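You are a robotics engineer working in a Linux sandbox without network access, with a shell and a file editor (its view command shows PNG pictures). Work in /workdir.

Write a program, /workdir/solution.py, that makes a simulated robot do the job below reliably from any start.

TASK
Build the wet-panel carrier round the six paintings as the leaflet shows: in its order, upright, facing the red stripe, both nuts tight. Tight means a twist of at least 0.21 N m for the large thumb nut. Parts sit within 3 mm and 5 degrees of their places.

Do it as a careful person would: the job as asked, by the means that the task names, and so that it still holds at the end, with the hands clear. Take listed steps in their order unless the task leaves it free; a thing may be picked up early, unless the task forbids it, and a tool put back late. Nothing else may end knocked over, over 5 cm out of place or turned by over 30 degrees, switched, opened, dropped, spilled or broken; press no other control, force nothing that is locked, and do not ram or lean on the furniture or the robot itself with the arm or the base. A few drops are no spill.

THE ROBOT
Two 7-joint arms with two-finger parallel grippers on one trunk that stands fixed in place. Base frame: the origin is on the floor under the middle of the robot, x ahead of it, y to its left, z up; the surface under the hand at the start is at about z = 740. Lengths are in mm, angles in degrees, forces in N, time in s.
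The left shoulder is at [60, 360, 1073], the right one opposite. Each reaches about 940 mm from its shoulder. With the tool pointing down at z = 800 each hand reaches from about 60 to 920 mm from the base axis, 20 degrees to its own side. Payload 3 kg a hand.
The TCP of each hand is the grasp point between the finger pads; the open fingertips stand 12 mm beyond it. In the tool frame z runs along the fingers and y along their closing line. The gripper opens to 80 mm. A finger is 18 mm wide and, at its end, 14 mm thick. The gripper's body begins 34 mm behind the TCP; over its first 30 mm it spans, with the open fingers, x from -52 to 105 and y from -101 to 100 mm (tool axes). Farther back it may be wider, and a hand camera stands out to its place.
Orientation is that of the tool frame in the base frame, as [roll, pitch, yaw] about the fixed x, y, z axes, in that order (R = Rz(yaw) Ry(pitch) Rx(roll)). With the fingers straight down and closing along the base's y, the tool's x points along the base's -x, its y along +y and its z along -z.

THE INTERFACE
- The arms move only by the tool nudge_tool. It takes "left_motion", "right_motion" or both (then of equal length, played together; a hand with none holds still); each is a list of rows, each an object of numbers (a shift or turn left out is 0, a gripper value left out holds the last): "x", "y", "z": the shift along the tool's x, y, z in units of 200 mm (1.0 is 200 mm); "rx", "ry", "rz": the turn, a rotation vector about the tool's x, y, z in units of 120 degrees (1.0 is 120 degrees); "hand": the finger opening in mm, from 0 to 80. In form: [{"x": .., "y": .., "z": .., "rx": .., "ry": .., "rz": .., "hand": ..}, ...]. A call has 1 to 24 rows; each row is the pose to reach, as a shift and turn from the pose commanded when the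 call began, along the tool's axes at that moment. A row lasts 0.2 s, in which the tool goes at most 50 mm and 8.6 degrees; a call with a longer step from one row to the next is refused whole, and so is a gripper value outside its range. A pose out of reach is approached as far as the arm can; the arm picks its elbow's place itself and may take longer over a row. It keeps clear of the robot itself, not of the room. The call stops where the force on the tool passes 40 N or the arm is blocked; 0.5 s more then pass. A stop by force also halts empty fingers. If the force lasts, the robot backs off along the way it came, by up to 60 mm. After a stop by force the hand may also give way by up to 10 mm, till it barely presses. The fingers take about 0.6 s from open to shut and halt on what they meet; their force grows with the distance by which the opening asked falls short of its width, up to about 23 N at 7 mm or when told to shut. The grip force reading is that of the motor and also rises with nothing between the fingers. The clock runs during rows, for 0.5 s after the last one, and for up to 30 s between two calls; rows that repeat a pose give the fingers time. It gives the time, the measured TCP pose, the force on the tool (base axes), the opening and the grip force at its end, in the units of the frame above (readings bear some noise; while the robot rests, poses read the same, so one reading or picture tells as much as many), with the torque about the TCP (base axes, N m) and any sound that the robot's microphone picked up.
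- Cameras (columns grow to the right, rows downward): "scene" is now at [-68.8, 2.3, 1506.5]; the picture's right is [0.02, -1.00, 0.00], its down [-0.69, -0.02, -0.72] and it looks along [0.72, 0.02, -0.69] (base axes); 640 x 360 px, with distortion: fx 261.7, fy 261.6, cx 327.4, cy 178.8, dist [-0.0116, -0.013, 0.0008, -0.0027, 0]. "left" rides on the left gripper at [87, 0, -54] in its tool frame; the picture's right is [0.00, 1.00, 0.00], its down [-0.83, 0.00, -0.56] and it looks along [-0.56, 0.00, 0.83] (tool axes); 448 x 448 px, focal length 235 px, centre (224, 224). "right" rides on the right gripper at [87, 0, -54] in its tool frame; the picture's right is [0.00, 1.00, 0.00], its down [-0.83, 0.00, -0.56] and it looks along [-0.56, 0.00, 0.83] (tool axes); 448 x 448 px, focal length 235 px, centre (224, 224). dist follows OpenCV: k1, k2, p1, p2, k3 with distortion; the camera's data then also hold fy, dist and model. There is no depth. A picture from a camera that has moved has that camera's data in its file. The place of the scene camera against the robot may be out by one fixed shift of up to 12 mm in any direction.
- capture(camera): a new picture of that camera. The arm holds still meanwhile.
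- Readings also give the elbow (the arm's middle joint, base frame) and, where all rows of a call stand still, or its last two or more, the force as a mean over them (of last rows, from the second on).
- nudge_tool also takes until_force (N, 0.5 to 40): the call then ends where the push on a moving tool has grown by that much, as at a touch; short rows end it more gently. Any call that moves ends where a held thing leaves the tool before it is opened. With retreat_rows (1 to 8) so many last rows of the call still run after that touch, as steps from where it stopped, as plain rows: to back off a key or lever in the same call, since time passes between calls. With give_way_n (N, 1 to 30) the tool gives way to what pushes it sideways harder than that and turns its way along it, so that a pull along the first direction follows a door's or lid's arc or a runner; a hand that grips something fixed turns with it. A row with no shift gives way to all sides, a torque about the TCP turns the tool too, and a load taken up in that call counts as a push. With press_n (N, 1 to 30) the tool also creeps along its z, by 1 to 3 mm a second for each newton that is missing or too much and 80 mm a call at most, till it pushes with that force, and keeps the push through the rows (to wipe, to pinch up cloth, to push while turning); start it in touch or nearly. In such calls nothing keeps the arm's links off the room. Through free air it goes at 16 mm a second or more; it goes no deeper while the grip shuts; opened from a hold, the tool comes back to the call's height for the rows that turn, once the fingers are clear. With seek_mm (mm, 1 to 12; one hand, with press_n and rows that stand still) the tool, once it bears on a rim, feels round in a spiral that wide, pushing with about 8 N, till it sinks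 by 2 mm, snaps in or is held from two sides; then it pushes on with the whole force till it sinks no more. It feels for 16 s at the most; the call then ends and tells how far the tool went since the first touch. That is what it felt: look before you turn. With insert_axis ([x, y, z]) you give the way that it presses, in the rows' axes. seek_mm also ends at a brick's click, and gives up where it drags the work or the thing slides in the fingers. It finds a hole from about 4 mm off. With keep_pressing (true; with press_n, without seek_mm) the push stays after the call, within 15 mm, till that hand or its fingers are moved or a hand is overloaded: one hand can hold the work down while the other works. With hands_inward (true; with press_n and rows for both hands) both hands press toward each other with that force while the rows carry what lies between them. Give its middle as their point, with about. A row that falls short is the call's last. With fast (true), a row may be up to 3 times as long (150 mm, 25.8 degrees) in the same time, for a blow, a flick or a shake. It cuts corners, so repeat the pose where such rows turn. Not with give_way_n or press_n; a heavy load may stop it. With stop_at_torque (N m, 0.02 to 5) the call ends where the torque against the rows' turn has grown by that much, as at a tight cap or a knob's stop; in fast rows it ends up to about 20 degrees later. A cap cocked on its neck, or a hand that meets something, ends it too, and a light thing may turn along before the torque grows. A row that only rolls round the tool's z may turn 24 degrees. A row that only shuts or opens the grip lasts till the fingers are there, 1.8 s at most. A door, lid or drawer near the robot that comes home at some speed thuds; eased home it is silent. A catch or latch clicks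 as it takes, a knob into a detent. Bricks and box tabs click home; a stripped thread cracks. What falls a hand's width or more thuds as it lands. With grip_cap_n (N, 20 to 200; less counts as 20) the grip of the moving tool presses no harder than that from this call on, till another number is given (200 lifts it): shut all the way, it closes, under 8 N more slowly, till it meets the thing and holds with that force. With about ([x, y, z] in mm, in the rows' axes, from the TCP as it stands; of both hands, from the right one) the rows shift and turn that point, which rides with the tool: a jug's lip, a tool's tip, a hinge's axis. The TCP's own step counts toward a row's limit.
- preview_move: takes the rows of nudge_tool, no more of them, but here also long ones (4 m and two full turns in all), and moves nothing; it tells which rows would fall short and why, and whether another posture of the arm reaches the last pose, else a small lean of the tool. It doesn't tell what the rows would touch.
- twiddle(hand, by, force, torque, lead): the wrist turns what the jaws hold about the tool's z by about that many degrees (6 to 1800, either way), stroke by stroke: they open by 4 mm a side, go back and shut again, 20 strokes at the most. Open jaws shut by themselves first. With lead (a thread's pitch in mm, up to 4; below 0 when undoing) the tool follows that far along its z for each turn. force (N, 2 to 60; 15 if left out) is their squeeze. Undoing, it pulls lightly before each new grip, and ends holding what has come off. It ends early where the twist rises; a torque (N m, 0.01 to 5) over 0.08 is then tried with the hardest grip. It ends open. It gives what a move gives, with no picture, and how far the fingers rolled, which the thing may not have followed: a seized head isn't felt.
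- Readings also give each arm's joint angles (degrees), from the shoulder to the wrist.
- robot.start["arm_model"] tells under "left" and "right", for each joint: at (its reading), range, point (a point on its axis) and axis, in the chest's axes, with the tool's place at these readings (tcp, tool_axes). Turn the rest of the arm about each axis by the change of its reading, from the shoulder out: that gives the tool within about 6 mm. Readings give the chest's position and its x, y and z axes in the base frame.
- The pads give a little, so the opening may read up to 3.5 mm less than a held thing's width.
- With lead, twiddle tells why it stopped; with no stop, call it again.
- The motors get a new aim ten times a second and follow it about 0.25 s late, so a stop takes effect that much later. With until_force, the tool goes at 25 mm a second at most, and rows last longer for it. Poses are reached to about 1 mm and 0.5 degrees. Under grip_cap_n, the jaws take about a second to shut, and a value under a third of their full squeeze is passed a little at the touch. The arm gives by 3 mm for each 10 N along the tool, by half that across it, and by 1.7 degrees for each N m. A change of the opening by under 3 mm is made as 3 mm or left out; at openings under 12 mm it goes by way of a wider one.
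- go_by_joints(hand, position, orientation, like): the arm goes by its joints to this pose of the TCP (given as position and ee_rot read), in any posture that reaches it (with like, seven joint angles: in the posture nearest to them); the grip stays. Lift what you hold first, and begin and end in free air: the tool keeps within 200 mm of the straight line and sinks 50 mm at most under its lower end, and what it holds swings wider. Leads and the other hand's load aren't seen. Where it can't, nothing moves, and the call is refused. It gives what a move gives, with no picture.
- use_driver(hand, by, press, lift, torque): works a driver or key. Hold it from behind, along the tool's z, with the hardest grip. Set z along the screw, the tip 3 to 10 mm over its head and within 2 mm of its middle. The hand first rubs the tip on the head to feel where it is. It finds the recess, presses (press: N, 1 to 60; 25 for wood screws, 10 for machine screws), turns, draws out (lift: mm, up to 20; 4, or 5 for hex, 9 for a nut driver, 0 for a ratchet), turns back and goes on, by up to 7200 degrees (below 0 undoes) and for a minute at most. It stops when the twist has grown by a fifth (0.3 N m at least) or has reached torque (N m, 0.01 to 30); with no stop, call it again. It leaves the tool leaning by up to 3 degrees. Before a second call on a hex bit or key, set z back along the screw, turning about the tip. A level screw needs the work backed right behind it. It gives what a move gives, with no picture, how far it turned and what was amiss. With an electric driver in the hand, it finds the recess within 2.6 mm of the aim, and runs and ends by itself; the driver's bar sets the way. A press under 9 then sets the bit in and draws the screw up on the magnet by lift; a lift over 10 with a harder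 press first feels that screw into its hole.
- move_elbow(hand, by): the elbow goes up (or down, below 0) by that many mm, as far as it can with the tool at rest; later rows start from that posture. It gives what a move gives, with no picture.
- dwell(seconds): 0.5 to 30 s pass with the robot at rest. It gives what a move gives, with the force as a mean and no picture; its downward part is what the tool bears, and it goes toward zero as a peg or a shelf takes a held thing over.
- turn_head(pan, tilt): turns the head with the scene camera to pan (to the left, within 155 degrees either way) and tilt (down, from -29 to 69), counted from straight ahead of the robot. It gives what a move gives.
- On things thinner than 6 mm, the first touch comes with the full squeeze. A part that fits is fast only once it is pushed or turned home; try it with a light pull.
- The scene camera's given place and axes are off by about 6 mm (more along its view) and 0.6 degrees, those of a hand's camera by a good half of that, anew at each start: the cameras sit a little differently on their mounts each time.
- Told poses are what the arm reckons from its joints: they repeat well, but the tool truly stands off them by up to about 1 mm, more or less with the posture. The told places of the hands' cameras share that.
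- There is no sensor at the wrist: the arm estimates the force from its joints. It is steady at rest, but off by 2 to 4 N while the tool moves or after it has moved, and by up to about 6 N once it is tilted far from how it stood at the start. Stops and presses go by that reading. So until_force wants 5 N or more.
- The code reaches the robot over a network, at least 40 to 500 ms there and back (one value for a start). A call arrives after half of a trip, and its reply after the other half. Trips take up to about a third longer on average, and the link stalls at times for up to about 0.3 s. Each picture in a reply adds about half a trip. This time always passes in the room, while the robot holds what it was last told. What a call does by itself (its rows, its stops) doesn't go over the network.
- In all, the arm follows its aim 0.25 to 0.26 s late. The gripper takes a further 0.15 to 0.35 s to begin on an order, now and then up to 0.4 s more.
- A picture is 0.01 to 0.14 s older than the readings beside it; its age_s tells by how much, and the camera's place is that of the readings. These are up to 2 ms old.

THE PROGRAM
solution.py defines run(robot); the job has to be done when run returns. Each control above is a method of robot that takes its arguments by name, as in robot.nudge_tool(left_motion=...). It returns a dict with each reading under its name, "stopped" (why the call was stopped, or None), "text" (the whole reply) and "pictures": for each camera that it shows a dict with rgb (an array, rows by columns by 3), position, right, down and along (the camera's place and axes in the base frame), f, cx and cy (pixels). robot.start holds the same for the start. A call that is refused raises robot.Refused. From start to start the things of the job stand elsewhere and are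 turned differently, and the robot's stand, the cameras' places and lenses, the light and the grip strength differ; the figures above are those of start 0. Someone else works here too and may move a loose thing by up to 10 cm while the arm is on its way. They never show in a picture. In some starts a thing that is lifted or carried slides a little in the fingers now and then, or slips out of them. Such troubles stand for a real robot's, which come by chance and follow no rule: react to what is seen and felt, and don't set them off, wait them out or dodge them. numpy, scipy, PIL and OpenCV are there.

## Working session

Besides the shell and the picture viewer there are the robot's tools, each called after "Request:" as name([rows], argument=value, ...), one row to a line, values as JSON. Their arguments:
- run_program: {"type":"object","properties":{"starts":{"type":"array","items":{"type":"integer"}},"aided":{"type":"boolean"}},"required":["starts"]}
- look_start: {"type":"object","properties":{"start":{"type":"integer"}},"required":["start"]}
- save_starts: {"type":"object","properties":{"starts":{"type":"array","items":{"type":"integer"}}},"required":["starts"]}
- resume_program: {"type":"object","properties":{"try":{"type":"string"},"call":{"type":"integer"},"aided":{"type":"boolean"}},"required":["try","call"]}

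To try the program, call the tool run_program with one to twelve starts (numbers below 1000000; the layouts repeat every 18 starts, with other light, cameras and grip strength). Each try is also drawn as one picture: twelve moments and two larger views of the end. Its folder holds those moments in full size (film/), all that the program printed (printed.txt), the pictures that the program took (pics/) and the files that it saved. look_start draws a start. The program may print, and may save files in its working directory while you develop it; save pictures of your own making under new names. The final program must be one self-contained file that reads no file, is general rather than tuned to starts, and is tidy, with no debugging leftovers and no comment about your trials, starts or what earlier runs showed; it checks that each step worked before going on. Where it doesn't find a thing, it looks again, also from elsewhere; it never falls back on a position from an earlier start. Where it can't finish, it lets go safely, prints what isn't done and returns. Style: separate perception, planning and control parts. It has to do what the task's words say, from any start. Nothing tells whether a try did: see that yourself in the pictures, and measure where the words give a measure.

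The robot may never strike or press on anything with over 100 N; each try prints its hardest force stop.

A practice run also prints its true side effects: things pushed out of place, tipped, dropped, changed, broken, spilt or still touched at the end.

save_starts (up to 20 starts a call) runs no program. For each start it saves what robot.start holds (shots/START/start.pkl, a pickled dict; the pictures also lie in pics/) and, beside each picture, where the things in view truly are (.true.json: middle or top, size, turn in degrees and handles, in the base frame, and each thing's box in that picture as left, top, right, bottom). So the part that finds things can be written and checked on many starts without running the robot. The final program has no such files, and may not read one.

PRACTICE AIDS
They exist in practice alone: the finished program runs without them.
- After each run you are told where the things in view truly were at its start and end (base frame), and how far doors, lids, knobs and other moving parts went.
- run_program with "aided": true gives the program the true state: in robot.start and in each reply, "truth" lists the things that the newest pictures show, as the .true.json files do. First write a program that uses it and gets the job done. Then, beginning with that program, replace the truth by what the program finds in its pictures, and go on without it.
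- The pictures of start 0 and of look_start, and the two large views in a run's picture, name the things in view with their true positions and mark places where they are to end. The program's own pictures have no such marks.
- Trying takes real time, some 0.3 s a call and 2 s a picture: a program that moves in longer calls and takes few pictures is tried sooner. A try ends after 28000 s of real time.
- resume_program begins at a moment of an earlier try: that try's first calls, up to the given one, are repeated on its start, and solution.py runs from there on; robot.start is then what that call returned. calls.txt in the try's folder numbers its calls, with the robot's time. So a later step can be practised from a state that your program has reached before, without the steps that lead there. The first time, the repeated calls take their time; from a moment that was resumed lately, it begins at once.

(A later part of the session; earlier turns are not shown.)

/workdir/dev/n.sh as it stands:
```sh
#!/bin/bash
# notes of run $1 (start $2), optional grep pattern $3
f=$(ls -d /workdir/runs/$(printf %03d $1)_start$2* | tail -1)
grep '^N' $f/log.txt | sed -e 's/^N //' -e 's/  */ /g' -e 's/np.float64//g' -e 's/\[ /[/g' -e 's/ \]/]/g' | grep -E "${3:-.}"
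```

Request:
run_program(starts=[227,237,232,239,250,251,252,253,254,255,256,257], aided=true)

```text
start 227: the program ran to its end; ended at 926 s after 614 calls; force stops 0; side effects: none; picture: runs/078_start227/film.png
truly, at the start (base frame, mm): carrier floor middle [709.0, 200.0, 816.0], turned -117.0 degrees; grooved end wall middle [747.0, 634.0, 805.0], turned -86.0 degrees; plywood guard middle [552.0, 476.0, 763.0], turned -86.0 degrees; grooved end wall middle [672.0, -232.0, 805.0], turned 78.0 degrees; plywood guard middle [665.0, -66.0, 763.0], turned -105.0 degrees; landscape painting middle [761.0, -92.0, 795.0], turned -105.0 degrees; landscape painting middle [592.0, 479.0, 795.0], turned -86.0 degrees; landscape painting middle [819.0, -108.0, 795.0], turned -105.0 degrees; landscape painting middle [712.0, 488.0, 795.0], turned -86.0 degrees; landscape painting middle [703.0, -77.0, 795.0], turned -105.0 degrees; landscape painting middle [652.0, 483.0, 795.0], turned -86.0 degrees; clamping bar middle [527.0, 147.0, 746.0], turned -97.0 degrees; carrying handle middle [435.0, 486.0, 767.0], turned -99.0 degrees; large thumb nut middle [451.0, -9.0, 747.0], turned -138.0 degrees; large thumb nut middle [454.0, 165.0, 747.0], turned -14.0 degrees; mortised block middle [672.0, -232.0, 748.0], turned -102.0 degrees
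truly, at the end (base frame, mm): carrier floor middle [607.0, 151.0, 816.0], turned -119.0 degrees; grooved end wall middle [644.0, 220.0, 804.0], turned -119.0 degrees; plywood guard middle [552.0, 182.0, 773.0], turned -118.0 degrees; grooved end wall middle [570.0, 82.0, 804.0], turned 61.0 degrees; plywood guard middle [662.0, 121.0, 773.0], turned -119.0 degrees; landscape painting middle [646.0, 130.0, 805.0], turned -118.0 degrees; landscape painting middle [630.0, 138.0, 805.0], turned -118.0 degrees; landscape painting middle [614.0, 147.0, 805.0], turned -118.0 degrees; landscape painting middle [598.0, 155.0, 805.0], turned -118.0 degrees; landscape painting middle [584.0, 165.0, 805.0], turned -118.0 degrees; landscape painting middle [567.0, 172.0, 805.0], turned -118.0 degrees; clamping bar middle [607.0, 151.0, 865.0], turned 62.0 degrees; carrying handle middle [606.0, 152.0, 898.0], turned 62.0 degrees; large thumb nut middle [558.0, 62.0, 890.0], turned -120.0 degrees; large thumb nut middle [655.0, 240.0, 890.0], turned -127.0 degrees
The carrier is built and both nuts are tight.

start 237: the program ran to its end; ended at 896 s after 611 calls; force stops 0; side effects: none; picture: runs/078_start237/film.png
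truly, at the start (base frame, mm): carrier floor middle [631.0, 11.0, 816.0], turned 9.0 degrees; grooved end wall middle [589.0, 406.0, 805.0], turned -77.0 degrees; plywood guard middle [553.0, 224.0, 763.0], turned -81.0 degrees; grooved end wall middle [513.0, -439.0, 805.0], turned 66.0 degrees; plywood guard middle [567.0, -238.0, 763.0], turned -81.0 degrees; landscape painting middle [666.0, -222.0, 795.0], turned -81.0 degrees; landscape painting middle [593.0, 230.0, 795.0], turned -81.0 degrees; landscape painting middle [725.0, -213.0, 795.0], turned -81.0 degrees; landscape painting middle [712.0, 248.0, 795.0], turned -81.0 degrees; landscape painting middle [607.0, -231.0, 795.0], turned -81.0 degrees; landscape painting middle [652.0, 239.0, 795.0], turned -81.0 degrees; clamping bar middle [433.0, -4.0, 746.0], turned -92.0 degrees; carrying handle middle [470.0, 300.0, 767.0], turned 88.0 degrees; large thumb nut middle [508.0, -143.0, 747.0], turned 0.0 degrees; large thumb nut middle [629.0, -510.0, 747.0], turned 38.0 degrees; slotted drying block middle [633.0, 236.0, 750.0], turned -81.0 degrees
truly, at the end (base frame, mm): carrier floor middle [651.0, 11.0, 816.0], turned 8.0 degrees; grooved end wall middle [728.0, 22.0, 804.0], turned -172.0 degrees; grooved end wall middle [574.0, 0.0, 804.0], turned 8.0 degrees; plywood guard middle [660.0, -51.0, 773.0], turned 8.0 degrees; landscape painting middle [645.0, 56.0, 805.0], turned 8.0 degrees; landscape painting middle [647.0, 38.0, 805.0], turned 8.0 degrees; landscape painting middle [653.0, 2.0, 805.0], turned 8.0 degrees; landscape painting middle [656.0, -16.0, 805.0], turned 8.0 degrees; landscape painting middle [657.0, -33.0, 805.0], turned 8.0 degrees; clamping bar middle [652.0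, 11.0, 865.0], turned -172.0 degrees; carrying handle middle [651.0, 11.0, 898.0], turned 8.0 degrees; large thumb nut middle [751.0, 26.0, 890.0], turned 143.0 degrees; large thumb nut middle [551.0, -3.0, 890.0], turned 47.0 degrees; mortised block middle [513.0, -439.0, 748.0], turned -113.0 degrees
The carrier is built and both nuts are tight.

start 232: the program ran to its end; ended at 1609 s after 853 calls; force stops 0; side effects: none; picture: runs/078_start232/film.png
truly, at the start (base frame, mm): carrier floor middle [634.0, 46.0, 816.0], turned 61.0 degrees; grooved end wall middle [661.0, 486.0, 805.0], turned -111.0 degrees; plywood guard middle [443.0, 289.0, 763.0], turned -81.0 degrees; grooved end wall middle [573.0, -381.0, 805.0], turned 102.0 degrees; plywood guard middle [483.0, -195.0, 763.0], turned -91.0 degrees; landscape painting middle [583.0, -197.0, 795.0], turned -91.0 degrees; landscape painting middle [482.0, 295.0, 795.0], turned -81.0 degrees; landscape painting middle [643.0, -198.0, 795.0], turned -91.0 degrees; landscape painting middle [601.0, 315.0, 795.0], turned -81.0 degrees; landscape painting middle [523.0, -195.0, 795.0], turned -91.0 degrees; landscape painting middle [541.0, 305.0, 795.0], turned -81.0 degrees; clamping bar middle [384.0, -154.0, 746.0], turned -73.0 degrees; carrying handle middle [359.0, 224.0, 767.0], turned 75.0 degrees; large thumb nut middle [422.0, -309.0, 747.0], turned -121.0 degrees; large thumb nut middle [537.0, -314.0, 747.0], turned 87.0 degrees; slotted drying block middle [522.0, 302.0, 750.0], turned -81.0 degrees
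truly, at the end (base frame, mm): carrier floor middle [634.0, 45.0, 816.0], turned 61.0 degrees; grooved end wall middle [596.0, -23.0, 804.0], turned 61.0 degrees; plywood guard middle [689.0, 15.0, 773.0], turned 61.0 degrees; grooved end wall middle [672.0, 113.0, 804.0], turned -119.0 degrees; plywood guard middle [579.0, 76.0, 773.0], turned 61.0 degrees; landscape painting middle [595.0, 66.0, 805.0], turned 61.0 degrees; landscape painting middle [611.0, 59.0, 805.0], turned 61.0 degrees; landscape painting middle [626.0, 49.0, 805.0], turned 61.0 degrees; landscape painting middle [643.0, 41.0, 805.0], turned 61.0 degrees; landscape painting middle [658.0, 32.0, 805.0], turned 61.0 degrees; landscape painting middle [674.0, 23.0, 805.0], turned 61.0 degrees; clamping bar middle [634.0, 45.0, 865.0], turned -119.0 degrees; carrying handle middle [634.0, 45.0, 898.0], turned 61.0 degrees; large thumb nut middle [683.0, 133.0, 890.0], turned -14.0 degrees; large thumb nut middle [585.0, -43.0, 890.0], turned -91.0 degrees
Trouble: the fingers met something at the bar
Trouble: the right hand was stopped on its way
Trouble: the left hand was stopped on its way
The carrier is built and both nuts are tight.

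start 239: the program ran to its end; ended at 1011 s after 658 calls; force stops 0; side effects: none; picture: runs/078_start239/film.png
truly, at the start (base frame, mm): carrier floor middle [729.0, 33.0, 816.0], turned -177.0 degrees; grooved end wall middle [694.0, 482.0, 805.0], turned -97.0 degrees; plywood guard middle [674.0, 332.0, 763.0], turned -93.0 degrees; grooved end wall middle [806.0, -361.0, 805.0], turned 92.0 degrees; plywood guard middle [748.0, -196.0, 763.0], turned -86.0 degrees; landscape painting middle [847.0, -189.0, 795.0], turned -86.0 degrees; landscape painting middle [714.0, 330.0, 795.0], turned -93.0 degrees; landscape painting middle [907.0, -184.0, 795.0], turned -86.0 degrees; landscape painting middle [834.0, 323.0, 795.0], turned -93.0 degrees; landscape painting middle [788.0, -193.0, 795.0], turned -86.0 degrees; landscape painting middle [774.0, 326.0, 795.0], turned -93.0 degrees; clamping bar middle [520.0, -121.0, 746.0], turned -77.0 degrees; carrying handle middle [615.0, 281.0, 767.0], turned -93.0 degrees; large thumb nut middle [549.0, 183.0, 747.0], turned -10.0 degrees; large thumb nut middle [542.0, 76.0, 747.0], turned -165.0 degrees; slotted drying block middle [754.0, 328.0, 750.0], turned -93.0 degrees
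truly, at the end (base frame, mm): carrier floor middle [688.0, 60.0, 816.0], turned -177.0 degrees; grooved end wall middle [766.0, 64.0, 804.0], turned -177.0 degrees; grooved end wall middle [610.0, 57.0, 804.0], turned 3.0 degrees; landscape painting middle [689.0, 16.0, 805.0], turned -178.0 degrees; landscape painting middle [689.0, 34.0, 805.0], turned -178.0 degrees; landscape painting middle [685.0, 106.0, 805.0], turned -178.0 degrees; clamping bar middle [687.0, 61.0, 865.0], turned -177.0 degrees; carrying handle middle [689.0, 61.0, 898.0], turned 2.0 degrees; large thumb nut middle [789.0, 65.0, 890.0], turned -7.0 degrees; large thumb nut middle [587.0, 56.0, 890.0], turned 152.0 degrees
The carrier is built and both nuts are tight.

start 250: the program ran to its end; ended at 996 s after 697 calls; force stops 0; side effects: none; picture: runs/078_start250/film.png
truly, at the start (base frame, mm): carrier floor middle [634.0, 46.0, 816.0], turned 61.0 degrees; grooved end wall middle [661.0, 486.0, 805.0], turned -111.0 degrees; plywood guard middle [443.0, 289.0, 763.0], turned -81.0 degrees; grooved end wall middle [573.0, -381.0, 805.0], turned 102.0 degrees; plywood guard middle [483.0, -195.0, 763.0], turned -91.0 degrees; landscape painting middle [583.0, -197.0, 795.0], turned -91.0 degrees; landscape painting middle [482.0, 295.0, 795.0], turned -81.0 degrees; landscape painting middle [643.0, -198.0, 795.0], turned -91.0 degrees; landscape painting middle [601.0, 315.0, 795.0], turned -81.0 degrees; landscape painting middle [523.0, -195.0, 795.0], turned -91.0 degrees; landscape painting middle [541.0, 305.0, 795.0], turned -81.0 degrees; clamping bar middle [384.0, -154.0, 746.0], turned -73.0 degrees; carrying handle middle [359.0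, 224.0, 767.0], turned 75.0 degrees; large thumb nut middle [422.0, -309.0, 747.0], turned -121.0 degrees; large thumb nut middle [537.0, -314.0, 747.0], turned 87.0 degrees; slotted drying block middle [563.0, -196.0, 750.0], turned -91.0 degrees
truly, at the end (base frame, mm): carrier floor middle [634.0, 45.0, 816.0], turned 61.0 degrees; grooved end wall middle [597.0, -23.0, 804.0], turned 61.0 degrees; plywood guard middle [689.0, 14.0, 773.0], turned 61.0 degrees; grooved end wall middle [672.0, 113.0, 804.0], turned -119.0 degrees; plywood guard middle [579.0, 75.0, 773.0], turned 61.0 degrees; landscape painting middle [596.0, 68.0, 805.0], turned 61.0 degrees; landscape painting middle [612.0, 59.0, 805.0], turned 61.0 degrees; landscape painting middle [627.0, 50.0, 805.0], turned 61.0 degrees; landscape painting middle [642.0, 41.0, 805.0], turned 61.0 degrees; landscape painting middle [658.0, 32.0, 805.0], turned 61.0 degrees; landscape painting middle [675.0, 24.0, 805.0], turned 61.0 degrees; clamping bar middle [635.0, 45.0, 865.0], turned -119.0 degrees; carrying handle middle [635.0, 44.0, 898.0], turned 61.0 degrees; large thumb nut middle [683.0, 133.0, 890.0], turned 74.0 degrees; large thumb nut middle [585.0, -43.0, 890.0], turned 56.0 degrees
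Trouble: the guard doesn't enter its grooves
The carrier is built and both nuts are tight.

start 251: the program ran to its end; ended at 1016 s after 654 calls; force stops 0; side effects: none; picture: runs/078_start251/film.png
truly, at the start (base frame, mm): carrier floor middle [711.0, 80.0, 816.0], turned -143.0 degrees; grooved end wall middle [751.0, 508.0, 805.0], turned -112.0 degrees; plywood guard middle [605.0, 380.0, 763.0], turned -106.0 degrees; grooved end wall middle [615.0, -327.0, 805.0], turned 86.0 degrees; plywood guard middle [615.0, -180.0, 763.0], turned -91.0 degrees; landscape painting middle [715.0, -182.0, 795.0], turned -91.0 degrees; landscape painting middle [644.0, 369.0, 795.0], turned -106.0 degrees; landscape painting middle [775.0, -183.0, 795.0], turned -91.0 degrees; landscape painting middle [759.0, 335.0, 795.0], turned -106.0 degrees; landscape painting middle [655.0, -181.0, 795.0], turned -91.0 degrees; landscape painting middle [701.0, 352.0, 795.0], turned -106.0 degrees; clamping bar middle [501.0, 82.0, 746.0], turned -83.0 degrees; carrying handle middle [496.0, 377.0, 767.0], turned -111.0 degrees; large thumb nut middle [422.0, 180.0, 747.0], turned -18.0 degrees; large thumb nut middle [514.0, -84.0, 747.0], turned 77.0 degrees; mortised block middle [615.0, -327.0, 748.0], turned -94.0 degrees
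truly, at the end (base frame, mm): carrier floor middle [692.0, 56.0, 816.0], turned -142.0 degrees; grooved end wall middle [753.0, 103.0, 804.0], turned -142.0 degrees; grooved end wall middle [630.0, 8.0, 804.0], turned 38.0 degrees; plywood guard middle [653.0, 106.0, 773.0], turned -143.0 degrees; landscape painting middle [719.0, 20.0, 805.0], turned -142.0 degrees; landscape painting middle [709.0, 35.0, 805.0], turned -143.0 degrees; landscape painting middle [675.0, 77.0, 805.0], turned -142.0 degrees; landscape painting middle [663.0, 91.0, 805.0], turned -142.0 degrees; clamping bar middle [692.0, 56.0, 865.0], turned 38.0 degrees; carrying handle middle [691.0, 56.0, 898.0], turned 37.0 degrees; large thumb nut middle [772.0, 117.0, 890.0], turned -159.0 degrees; large thumb nut middle [611.0, -6.0, 890.0], turned 68.0 degrees
Trouble: the nut isn't where it was
The carrier is built and both nuts are tight.

start 252: the program ran to its end; ended at 1285 s after 747 calls; force stops 0; side effects: none; picture: runs/078_start252/film.png
truly, at the start (base frame, mm): carrier floor middle [806.0, 87.0, 816.0], turned 127.0 degrees; grooved end wall middle [729.0, 466.0, 805.0], turned -104.0 degrees; plywood guard middle [673.0, 336.0, 763.0], turned -91.0 degrees; grooved end wall middle [711.0, -326.0, 805.0], turned 100.0 degrees; plywood guard middle [729.0, -160.0, 763.0], turned -104.0 degrees; landscape painting middle [826.0, -184.0, 795.0], turned -104.0 degrees; landscape painting middle [713.0, 335.0, 795.0], turned -91.0 degrees; landscape painting middle [884.0, -198.0, 795.0], turned -104.0 degrees; landscape painting middle [833.0, 334.0, 795.0], turned -91.0 degrees; landscape painting middle [767.0, -170.0, 795.0], turned -104.0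 degrees; landscape painting middle [773.0, 335.0, 795.0], turned -91.0 degrees; clamping bar middle [611.0, 39.0, 746.0], turned 90.0 degrees; carrying handle middle [596.0, 371.0, 767.0], turned 81.0 degrees; large thumb nut middle [584.0, -196.0, 747.0], turned 55.0 degrees; large thumb nut middle [599.0, -294.0, 747.0], turned -66.0 degrees; slotted drying block middle [806.0, -179.0, 750.0], turned -104.0 degrees
truly, at the end (base frame, mm): carrier floor middle [666.0, 63.0, 816.0], turned 153.0 degrees; grooved end wall middle [735.0, 27.0, 804.0], turned 153.0 degrees; grooved end wall middle [596.0, 99.0, 804.0], turned -27.0 degrees; plywood guard middle [636.0, 7.0, 773.0], turned 152.0 degrees; landscape painting middle [645.0, 24.0, 805.0], turned 153.0 degrees; landscape painting middle [654.0, 39.0, 805.0], turned 153.0 degrees; landscape painting middle [662.0, 55.0, 805.0], turned 153.0 degrees; landscape painting middle [685.0, 104.0, 805.0], turned 153.0 degrees; clamping bar middle [666.0, 64.0, 865.0], turned 153.0 degrees; carrying handle middle [666.0, 63.0, 898.0], turned 153.0 degrees; large thumb nut middle [755.0, 16.0, 890.0], turned -154.0 degrees; large thumb nut middle [576.0, 109.0, 890.0], turned -139.0 degrees
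Trouble: the left hand was stopped on its way
The carrier is built and both nuts are tight.

start 253: the program ran to its end; ended at 1028 s after 630 calls; force stops 0; side effects: none; picture: runs/078_start253/film.png
truly, at the start (base frame, mm): carrier floor middle [658.0, 95.0, 816.0], turned 97.0 degrees; grooved end wall middle [660.0, 536.0, 805.0], turned -95.0 degrees; plywood guard middle [646.0, 385.0, 763.0], turned -85.0 degrees; grooved end wall middle [753.0, -344.0, 805.0], turned 73.0 degrees; plywood guard middle [559.0, -164.0, 763.0], turned -98.0 degrees; landscape painting middle [658.0, -178.0, 795.0], turned -98.0 degrees; landscape painting middle [686.0, 389.0, 795.0], turned -85.0 degrees; landscape painting middle [717.0, -185.0, 795.0], turned -98.0 degrees; landscape painting middle [805.0, 399.0, 795.0], turned -85.0 degrees; landscape painting middle [598.0, -170.0, 795.0], turned -98.0 degrees; landscape painting middle [745.0, 394.0, 795.0], turned -85.0 degrees; clamping bar middle [481.0, 116.0, 746.0], turned 78.0 degrees; carrying handle middle [501.0, 411.0, 767.0], turned -71.0 degrees; large thumb nut middle [830.0, 113.0, 747.0], turned -69.0 degrees; slotted drying block middle [638.0, -175.0, 750.0], turned -98.0 degrees; mortised block middle [753.0, -344.0, 748.0], turned -107.0 degrees
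truly, at the end (base frame, mm): carrier floor middle [658.0, 95.0, 816.0], turned 97.0 degrees; grooved end wall middle [648.0, 172.0, 804.0], turned -84.0 degrees; plywood guard middle [720.0, 102.0, 773.0], turned 97.0 degrees; grooved end wall middle [666.0, 18.0, 804.0], turned 97.0 degrees; plywood guard middle [594.0, 88.0, 773.0], turned 96.0 degrees; landscape painting middle [612.0, 90.0, 805.0], turned 97.0 degrees; landscape painting middle [630.0, 91.0, 805.0], turned 96.0 degrees; landscape painting middle [648.0, 94.0, 805.0], turned 97.0 degrees; landscape painting middle [666.0, 95.0, 805.0], turned 97.0 degrees; landscape painting middle [684.0, 97.0, 805.0], turned 96.0 degrees; landscape painting middle [702.0, 100.0, 805.0], turned 97.0 degrees; clamping bar middle [657.0, 95.0, 865.0], turned 97.0 degrees; carrying handle middle [657.0, 94.0, 898.0], turned -83.0 degrees; large thumb nut middle [646.0, 195.0, 890.0], turned 105.0 degrees; large thumb nut middle [669.0, -6.0, 890.0], turned -100.0 degrees
Trouble: the left hand was stopped on its way
The carrier is built and both nuts are tight.

start 254: the program ran to its end; ended at 698 s after 336 calls; force stops 0; side effects: none; picture: runs/078_start254/film.png
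truly, at the start (base frame, mm): carrier floor middle [723.0, 98.0, 816.0], turned -75.0 degrees; grooved end wall middle [749.0, 513.0, 805.0], turned -84.0 degrees; plywood guard middle [646.0, 388.0, 763.0], turned -96.0 degrees; grooved end wall middle [795.0, -314.0, 805.0], turned 79.0 degrees; plywood guard middle [651.0, -197.0, 763.0], turned -64.0 degrees; landscape painting middle [741.0, -153.0, 795.0], turned -64.0 degrees; landscape painting middle [686.0, 384.0, 795.0], turned -96.0 degrees; landscape painting middle [795.0, -127.0, 795.0], turned -64.0 degrees; landscape painting middle [805.0, 371.0, 795.0], turned -96.0 degrees; landscape painting middle [687.0, -179.0, 795.0], turned -64.0 degrees; landscape painting middle [745.0, 377.0, 795.0], turned -96.0 degrees; clamping bar middle [561.0, 181.0, 746.0], turned -96.0 degrees; carrying handle middle [536.0, 543.0, 767.0], turned 96.0 degrees; large thumb nut middle [514.0, 10.0, 747.0], turned 165.0 degrees; large thumb nut middle [647.0, -348.0, 747.0], turned 27.0 degrees; slotted drying block middle [723.0, -162.0, 750.0], turned -64.0 degrees
truly, at the end (base frame, mm): carrier floor middle [660.0, 74.0, 816.0], turned -99.0 degrees; grooved end wall middle [633.0, 50.0, 831.0], turned 134.0 degrees; plywood guard middle [646.0, 388.0, 763.0], turned -96.0 degrees; grooved end wall middle [795.0, -314.0, 805.0], turned 79.0 degrees; plywood guard middle [651.0, -197.0, 763.0], turned -64.0 degrees; landscape painting middle [741.0, -153.0, 795.0], turned -64.0 degrees; landscape painting middle [686.0, 384.0, 795.0], turned -96.0 degrees; landscape painting middle [795.0, -127.0, 795.0], turned -64.0 degrees; landscape painting middle [805.0, 371.0, 795.0], turned -96.0 degrees; landscape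 painting middle [687.0, -179.0, 795.0], turned -64.0 degrees; landscape painting middle [745.0, 377.0, 795.0], turned -96.0 degrees; clamping bar middle [520.0, 191.0, 746.0], turned -90.0 degrees; carrying handle middle [536.0, 543.0, 767.0], turned 96.0 degrees; large thumb nut middle [514.0, 10.0, 747.0], turned 165.0 degrees; large thumb nut middle [647.0, -348.0, 747.0], turned 27.0 degrees
Trouble: the left hand was stopped on its way
Trouble: can't make out the wall
Trouble: can't make out the wall
Not done: wall, guard, purple painting, blue painting, green painting, yellow painting, orange painting, red painting, bar, handle, nut, tightening the nuts

start 255: the program ran to its end; ended at 921 s after 607 calls; force stops 0; side effects: none; picture: runs/078_start255/film.png
truly, at the start (base frame, mm): carrier floor middle [631.0, 11.0, 816.0], turned 9.0 degrees; grooved end wall middle [589.0, 406.0, 805.0], turned -77.0 degrees; plywood guard middle [553.0, 224.0, 763.0], turned -81.0 degrees; grooved end wall middle [513.0, -439.0, 805.0], turned 66.0 degrees; plywood guard middle [567.0, -238.0, 763.0], turned -81.0 degrees; landscape painting middle [666.0, -222.0, 795.0], turned -81.0 degrees; landscape painting middle [593.0, 230.0, 795.0], turned -81.0 degrees; landscape painting middle [725.0, -213.0, 795.0], turned -81.0 degrees; landscape painting middle [712.0, 248.0, 795.0], turned -81.0 degrees; landscape painting middle [607.0, -232.0, 795.0], turned -81.0 degrees; landscape painting middle [652.0, 239.0, 795.0], turned -81.0 degrees; clamping bar middle [433.0, -4.0, 746.0], turned -92.0 degrees; carrying handle middle [471.0, 300.0, 767.0], turned 88.0 degrees; large thumb nut middle [508.0, -143.0, 747.0], turned 0.0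 degrees; large thumb nut middle [629.0, -510.0, 747.0], turned 38.0 degrees; slotted drying block middle [633.0, 236.0, 750.0], turned -81.0 degrees
truly, at the end (base frame, mm): carrier floor middle [652.0, 13.0, 816.0], turned 8.0 degrees; grooved end wall middle [729.0, 23.0, 804.0], turned -172.0 degrees; grooved end wall middle [574.0, 3.0, 804.0], turned 8.0 degrees; plywood guard middle [660.0, -49.0, 773.0], turned 8.0 degrees; landscape painting middle [646.0, 58.0, 805.0], turned 8.0 degrees; landscape painting middle [648.0, 39.0, 805.0], turned 7.0 degrees; landscape painting middle [653.0, 4.0, 805.0], turned 8.0 degrees; landscape painting middle [654.0, -14.0, 805.0], turned 8.0 degrees; landscape painting middle [658.0, -32.0, 805.0], turned 8.0 degrees; clamping bar middle [652.0, 13.0, 865.0], turned -172.0 degrees; carrying handle middle [652.0, 13.0, 898.0], turned 8.0 degrees; large thumb nut middle [752.0, 27.0, 890.0], turned 143.0 degrees; large thumb nut middle [552.0, 0.0, 890.0], turned 48.0 degrees; mortised block middle [513.0, -439.0, 748.0], turned -114.0 degrees
The carrier is built and both nuts are tight.

start 256: the program ran to its end; ended at 1020 s after 683 calls; force stops 0; side effects: none; picture: runs/078_start256/film.png
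truly, at the start (base frame, mm): carrier floor middle [781.0, 146.0, 816.0], turned -102.0 degrees; grooved end wall middle [711.0, 580.0, 805.0], turned -113.0 degrees; plywood guard middle [682.0, 405.0, 763.0], turned -74.0 degrees; grooved end wall middle [777.0, -272.0, 805.0], turned 87.0 degrees; plywood guard middle [606.0, -149.0, 763.0], turned -70.0 degrees; landscape painting middle [700.0, -114.0, 795.0], turned -70.0 degrees; landscape painting middle [720.0, 416.0, 795.0], turned -74.0 degrees; landscape painting middle [756.0, -94.0, 795.0], turned -70.0 degrees; landscape painting middle [835.0, 449.0, 795.0], turned -74.0 degrees; landscape painting middle [643.0, -135.0, 795.0], turned -70.0 degrees; landscape painting middle [778.0, 433.0, 795.0], turned -74.0 degrees; clamping bar middle [549.0, 131.0, 746.0], turned 90.0 degrees; carrying handle middle [485.0, 363.0, 767.0], turned -88.0 degrees; large thumb nut middle [638.0, 179.0, 747.0], turned -124.0 degrees; large thumb nut middle [883.0, -158.0, 747.0], turned 98.0 degrees; slotted drying block middle [759.0, 427.0, 750.0], turned -74.0 degrees
truly, at the end (base frame, mm): carrier floor middle [641.0, 143.0, 816.0], turned -142.0 degrees; grooved end wall middle [703.0, 191.0, 804.0], turned -142.0 degrees; plywood guard middle [602.0, 192.0, 773.0], turned -142.0 degrees; grooved end wall middle [580.0, 95.0, 804.0], turned 38.0 degrees; plywood guard middle [680.0, 94.0, 773.0], turned -142.0 degrees; landscape painting middle [669.0, 107.0, 805.0], turned -142.0 degrees; landscape painting middle [658.0, 121.0, 805.0], turned -142.0 degrees; landscape painting middle [647.0, 137.0, 805.0], turned -142.0 degrees; landscape painting middle [624.0, 164.0, 805.0], turned -142.0 degrees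; landscape painting middle [613.0, 178.0, 805.0], turned -142.0 degrees; clamping bar middle [641.0, 143.0, 865.0], turned 38.0 degrees; carrying handle middle [641.0, 143.0, 898.0], turned 38.0 degrees; large thumb nut middle [720.0, 206.0, 890.0], turned 95.0 degrees; large thumb nut middle [561.0, 81.0, 890.0], turned 41.0 degrees
The carrier is built and both nuts are tight.

start 257: the program ran to its end; ended at 1389 s after 893 calls; force stops 0; side effects: none; picture: runs/078_start257/film.png
truly, at the start (base frame, mm): carrier floor middle [729.0, 33.0, 816.0], turned -177.0 degrees; grooved end wall middle [694.0, 482.0, 805.0], turned -96.0 degrees; plywood guard middle [674.0, 332.0, 763.0], turned -93.0 degrees; grooved end wall middle [806.0, -361.0, 805.0], turned 92.0 degrees; plywood guard middle [748.0, -196.0, 763.0], turned -86.0 degrees; landscape painting middle [847.0, -188.0, 795.0], turned -86.0 degrees; landscape painting middle [714.0, 330.0, 795.0], turned -93.0 degrees; landscape painting middle [907.0, -184.0, 795.0], turned -86.0 degrees; landscape painting middle [834.0, 323.0, 795.0], turned -93.0 degrees; landscape painting middle [788.0, -193.0, 795.0], turned -86.0 degrees; landscape painting middle [774.0, 327.0, 795.0], turned -93.0 degrees; clamping bar middle [520.0, -121.0, 746.0], turned -77.0 degrees; carrying handle middle [614.0, 281.0, 767.0], turned -93.0 degrees; large thumb nut middle [549.0, 183.0, 747.0], turned -10.0 degrees; large thumb nut middle [542.0, 76.0, 747.0], turned -165.0 degrees; slotted drying block middle [754.0, 328.0, 750.0], turned -93.0 degrees
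truly, at the end (base frame, mm): carrier floor middle [689.0, 61.0, 816.0], turned -178.0 degrees; grooved end wall middle [767.0, 63.0, 804.0], turned -178.0 degrees; grooved end wall middle [611.0, 57.0, 804.0], turned 2.0 degrees; landscape painting middle [691.0, 15.0, 805.0], turned -178.0 degrees; landscape painting middle [690.0, 33.0, 805.0], turned -178.0 degrees; landscape painting middle [687.0, 87.0, 805.0], turned -178.0 degrees; landscape painting middle [689.0, 106.0, 805.0], turned -178.0 degrees; clamping bar middle [689.0, 60.0, 865.0], turned -178.0 degrees; carrying handle middle [688.0, 61.0, 898.0], turned 2.0 degrees; large thumb nut middle [588.0, 57.0, 890.0], turned 173.0 degrees; large thumb nut middle [790.0, 64.0, 890.0], turned 18.0 degrees
Trouble: the guard doesn't enter its grooves
Trouble: the guard doesn't go in
The carrier is built and both nuts are tight.
```

```bash
cd /workdir; ls; ls src; wc -l src/*.py; dev/n.sh 78 250 | tail -60
```

```text
__pycache__
dev
pics
runs
shots
solution.py
src
start0
tmp
a_model.py
b_vision.py
c_finding.py
d_geometry.py
e_planning.py
f_control.py
g_bench.py
h_job.py
   355 src/a_model.py
   280 src/b_vision.py
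   553 src/c_finding.py
   247 src/d_geometry.py
   615 src/e_planning.py
   165 src/f_control.py
   236 src/g_bench.py
   565 src/h_job.py
  3016 total
hold red painting k 0 [0.96 0.96] [0.8 -0.3 -0.] T d[0.1 -0.2 -0.4] yaw 0.5 tilt 0
hold red painting k 0 [0.99 0.99] [0.7 0.3 0.] T d[0.2 -0.1 0.4] yaw 0.0 tilt 0
floor [-1.6 -0.6 -0.] 0.85 T d[-0.5 0.3 -0.5] yaw 0.2 tilt 0
over red painting [0.4 0. 0. -0. 0.1 -0.1] 0.99 base [0.1 0.2 0.] T d[0. -0.2 0.1] yaw 0.0 tilt 0
level red painting 0.0
hold red painting k 0 [0.95 0.95] [0.1 0.3 0.1] T d[0.6 -0.2 0.3] yaw 0.2 tilt 4
over red painting [0.1 0. 0.3 0. 0. 0.] 0.93 base [0.2 0.2 0.] T d[0.5 -0.2 0.3] yaw 0.3 tilt 4
hold red painting k 0 [0.95 0.95] [0.3 0.5 0.6] T d[0.7 0.9 -0.1] yaw 0.2 tilt 0
over red painting [-0. 0. -0.1 0. 0.2 0.] 0.97 base [0.1 0.1 -0.] T d[0.5 0.5 -0.7] yaw 0.2 tilt 0
dipped red painting True [0.2 -0. -0.6]
slid red painting 73 35.0
seat red painting [(0.98, [0.5, -0.1]), (0.71, [14.2, -1.0]), (0.58, [19.6, -1.1])]
confirm red painting 0.6 T d[1.4 0.8 0.] yaw 0.1 tilt 0
== choice bar right 0.3 (0, 0) call 578
sight bar base [-0.3 0.3 -0.] own [0.89 59.4] T d[-0.7 0.9 0.] yaw -0.4 tilt 0
along bar 0.6
hold bar k 0 [0.96 0.96] [-0.6 0.3 -0.3] T d[0. -0.6 0.3] yaw -0.6 tilt 0
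held bar k 10 [0.77 0.87] [-0.6 0.5 -0.2] T d[0. -0.2 0.1] yaw -0.4 tilt 0
over bar [-0.1 -0. 0.4 0. -0.1 -0.3] 0.89 base [-0.1 0.1 0.] T d[0.1 -0.1 0.1] yaw -0.4 tilt 0
hold bar k 0 [0.9 0.9] [-0.2 0.5 -0.1] T d[0.4 -0.1 0.9] yaw 0.1 tilt 0
over bar [-0.2 -0. -0.2 0.1 -0.1 -0.3] 0.92 base [-0.1 -0.2 -0.1] T d[0.5 -0.1 0.3] yaw 0.1 tilt 0
caught bar 0.0
hold bar k 0 [0.89 0.89] [-0.2 0.1 -0.3] T d[0.5 -0.1 0.1] yaw 0.0 tilt 0
floor [-0.2 -0. -0.1] 0.52 T d[-0.6 -0. -0.5] yaw 0.3 tilt 0
over bar [-0.2 -0. -0.7 0.1 -0.3 -0.3] 0.89 base [0. -0.1 0.] T d[0.5 -0. -0.6] yaw 0.0 tilt 0
lowered bar 0.6 0.3 [-0.1 0.]
seat bar [(0.87, [0.1, 0.1]), (0.77, [0.1, 0.1]), (0.24, [39.0, -0.4])]
confirm bar 0.2 T d[0.1 0.1 0.] yaw 0.1 tilt 0
== choice handle right 0.4 (0, 0) call 611
sight handle base [-0.2 -0.4 -0.1] own [0.9 86.94] T d[-0.1 0.8 1.3] yaw 0.1 tilt 0
along handle 0.2
hold handle k 0 [0.91 0.91] [-0.1 0.4 -0.3] T d[0. -0.5 2.] yaw 0.2 tilt 1
hold handle k 0 [0.81 0.81] [0.3 -0.6 -1.] T d[0.6 0.2 0.1] yaw 0.3 tilt 1
over handle [-0.2 0.1 0.2 -0.1 -0.2 -0.2] 0.74 base [-0.1 -0.6 -0.1] T d[0.6 -0.1 1.] yaw 0.1 tilt 1
hold handle k 0 [0.92 0.92] [-0.2 0.8 -0.3] T d[0.4 -0.5 2.1] yaw 0.2 tilt 1
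over handle [-0.2 0.1 0.7 -0.2 -0.2 -0.1] 0.91 base [0.3 -0.2 -0.] T d[0.3 -0.4 2.1] yaw 0.2 tilt 1
caught handle -0.3
hold handle k 0 [0.88 0.88] [0.2 0.6 -0.2] T d[0.5 0.5 1.5] yaw 0.1 tilt 1
over handle [0.1 0.1 0.1 -0.1 0. -0.1] 0.92 base [0.1 -0.3 -0.] T d[0.4 0.5 1.] yaw 0.1 tilt 1
lowered handle 0.3 0.1 [-0.6 -0.5]
seat handle [(0.94, [-1.3, 0.0]), (0.84, [-0.9, -0.4]), (0.4, [18.2, -4.2])]
confirm handle -1.1 T d[-0. -0. 1.3] yaw 0.1 tilt 0
== choice nut right 0.3 (60, 0) call 640
sight nut base [-0.8 -0.6 0.] own [0.91 21.27] T d[0.2 0.2 0.] yaw 87.0 tilt 0
hold nut k 0 [0.98 0.98] [-0.5 0. 0.4] T d[0.7 0.3 -0.7] yaw 86.9 tilt 0
hold nut k 0 [0.94 0.94] [-0.2 -0.2 0.3] T d[1.3 0.6 -0.5] yaw 87.2 tilt 0
over nut [-0.4 -0. -0.2 -0. 0.1 -0.] 0.93 base [-0.2 0.5 -0.] T d[1.2 0.4 -0.5] yaw 87.2 tilt 0
nut 0 0.5 0.5
hold nut k 0 [0.94 0.94] [0.2 -0.1 0.1] T d[0.7 0.4 -0.4] yaw 85.2 tilt 0
over nut [-0.2 -0. -0.2 -0. 0.1 0.] 0.92 base [0.1 0.2 -0.] T d[0.5 0.1 -0.5] yaw 85.2 tilt 0
nutmiss [-0.9 -0.2 0.5] 0.2
== choice nut left 0.4 (0, 0) call 666
sight nut base [-1. -0.1 0.] own [0.86 21.21] T d[0.2 0.4 0.] yaw 59.0 tilt 0
hold nut k 0 [0.95 0.95] [0.8 0.4 0.2] T d[0.7 0.2 0.8] yaw 58.8 tilt 0
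hold nut k 0 [0.98 0.98] [0.8 0.3 0.1] T d[-0.4 0.4 0.1] yaw 58.8 tilt 0
over nut [0.5 -0. 0.2 -0. 0.1 -0.] 0.98 base [0.2 0.4 -0.] T d[-0.1 0.5 0.] yaw 58.8 tilt 0
nut 0 -0.1 -0.1
hold nut k 0 [0.97 0.97] [1. 0.3 -0.2] T d[-0.4 -0.3 0.2] yaw 58.2 tilt 0
over nut [0.6 0. 0.1 0. -0.1 0.] 0.97 base [-0.2 0.4 -0.] T d[-0.1 -0.3 0.] yaw 58.2 tilt 0
nutmiss [-0. -0.2 -0.] 0.1
```

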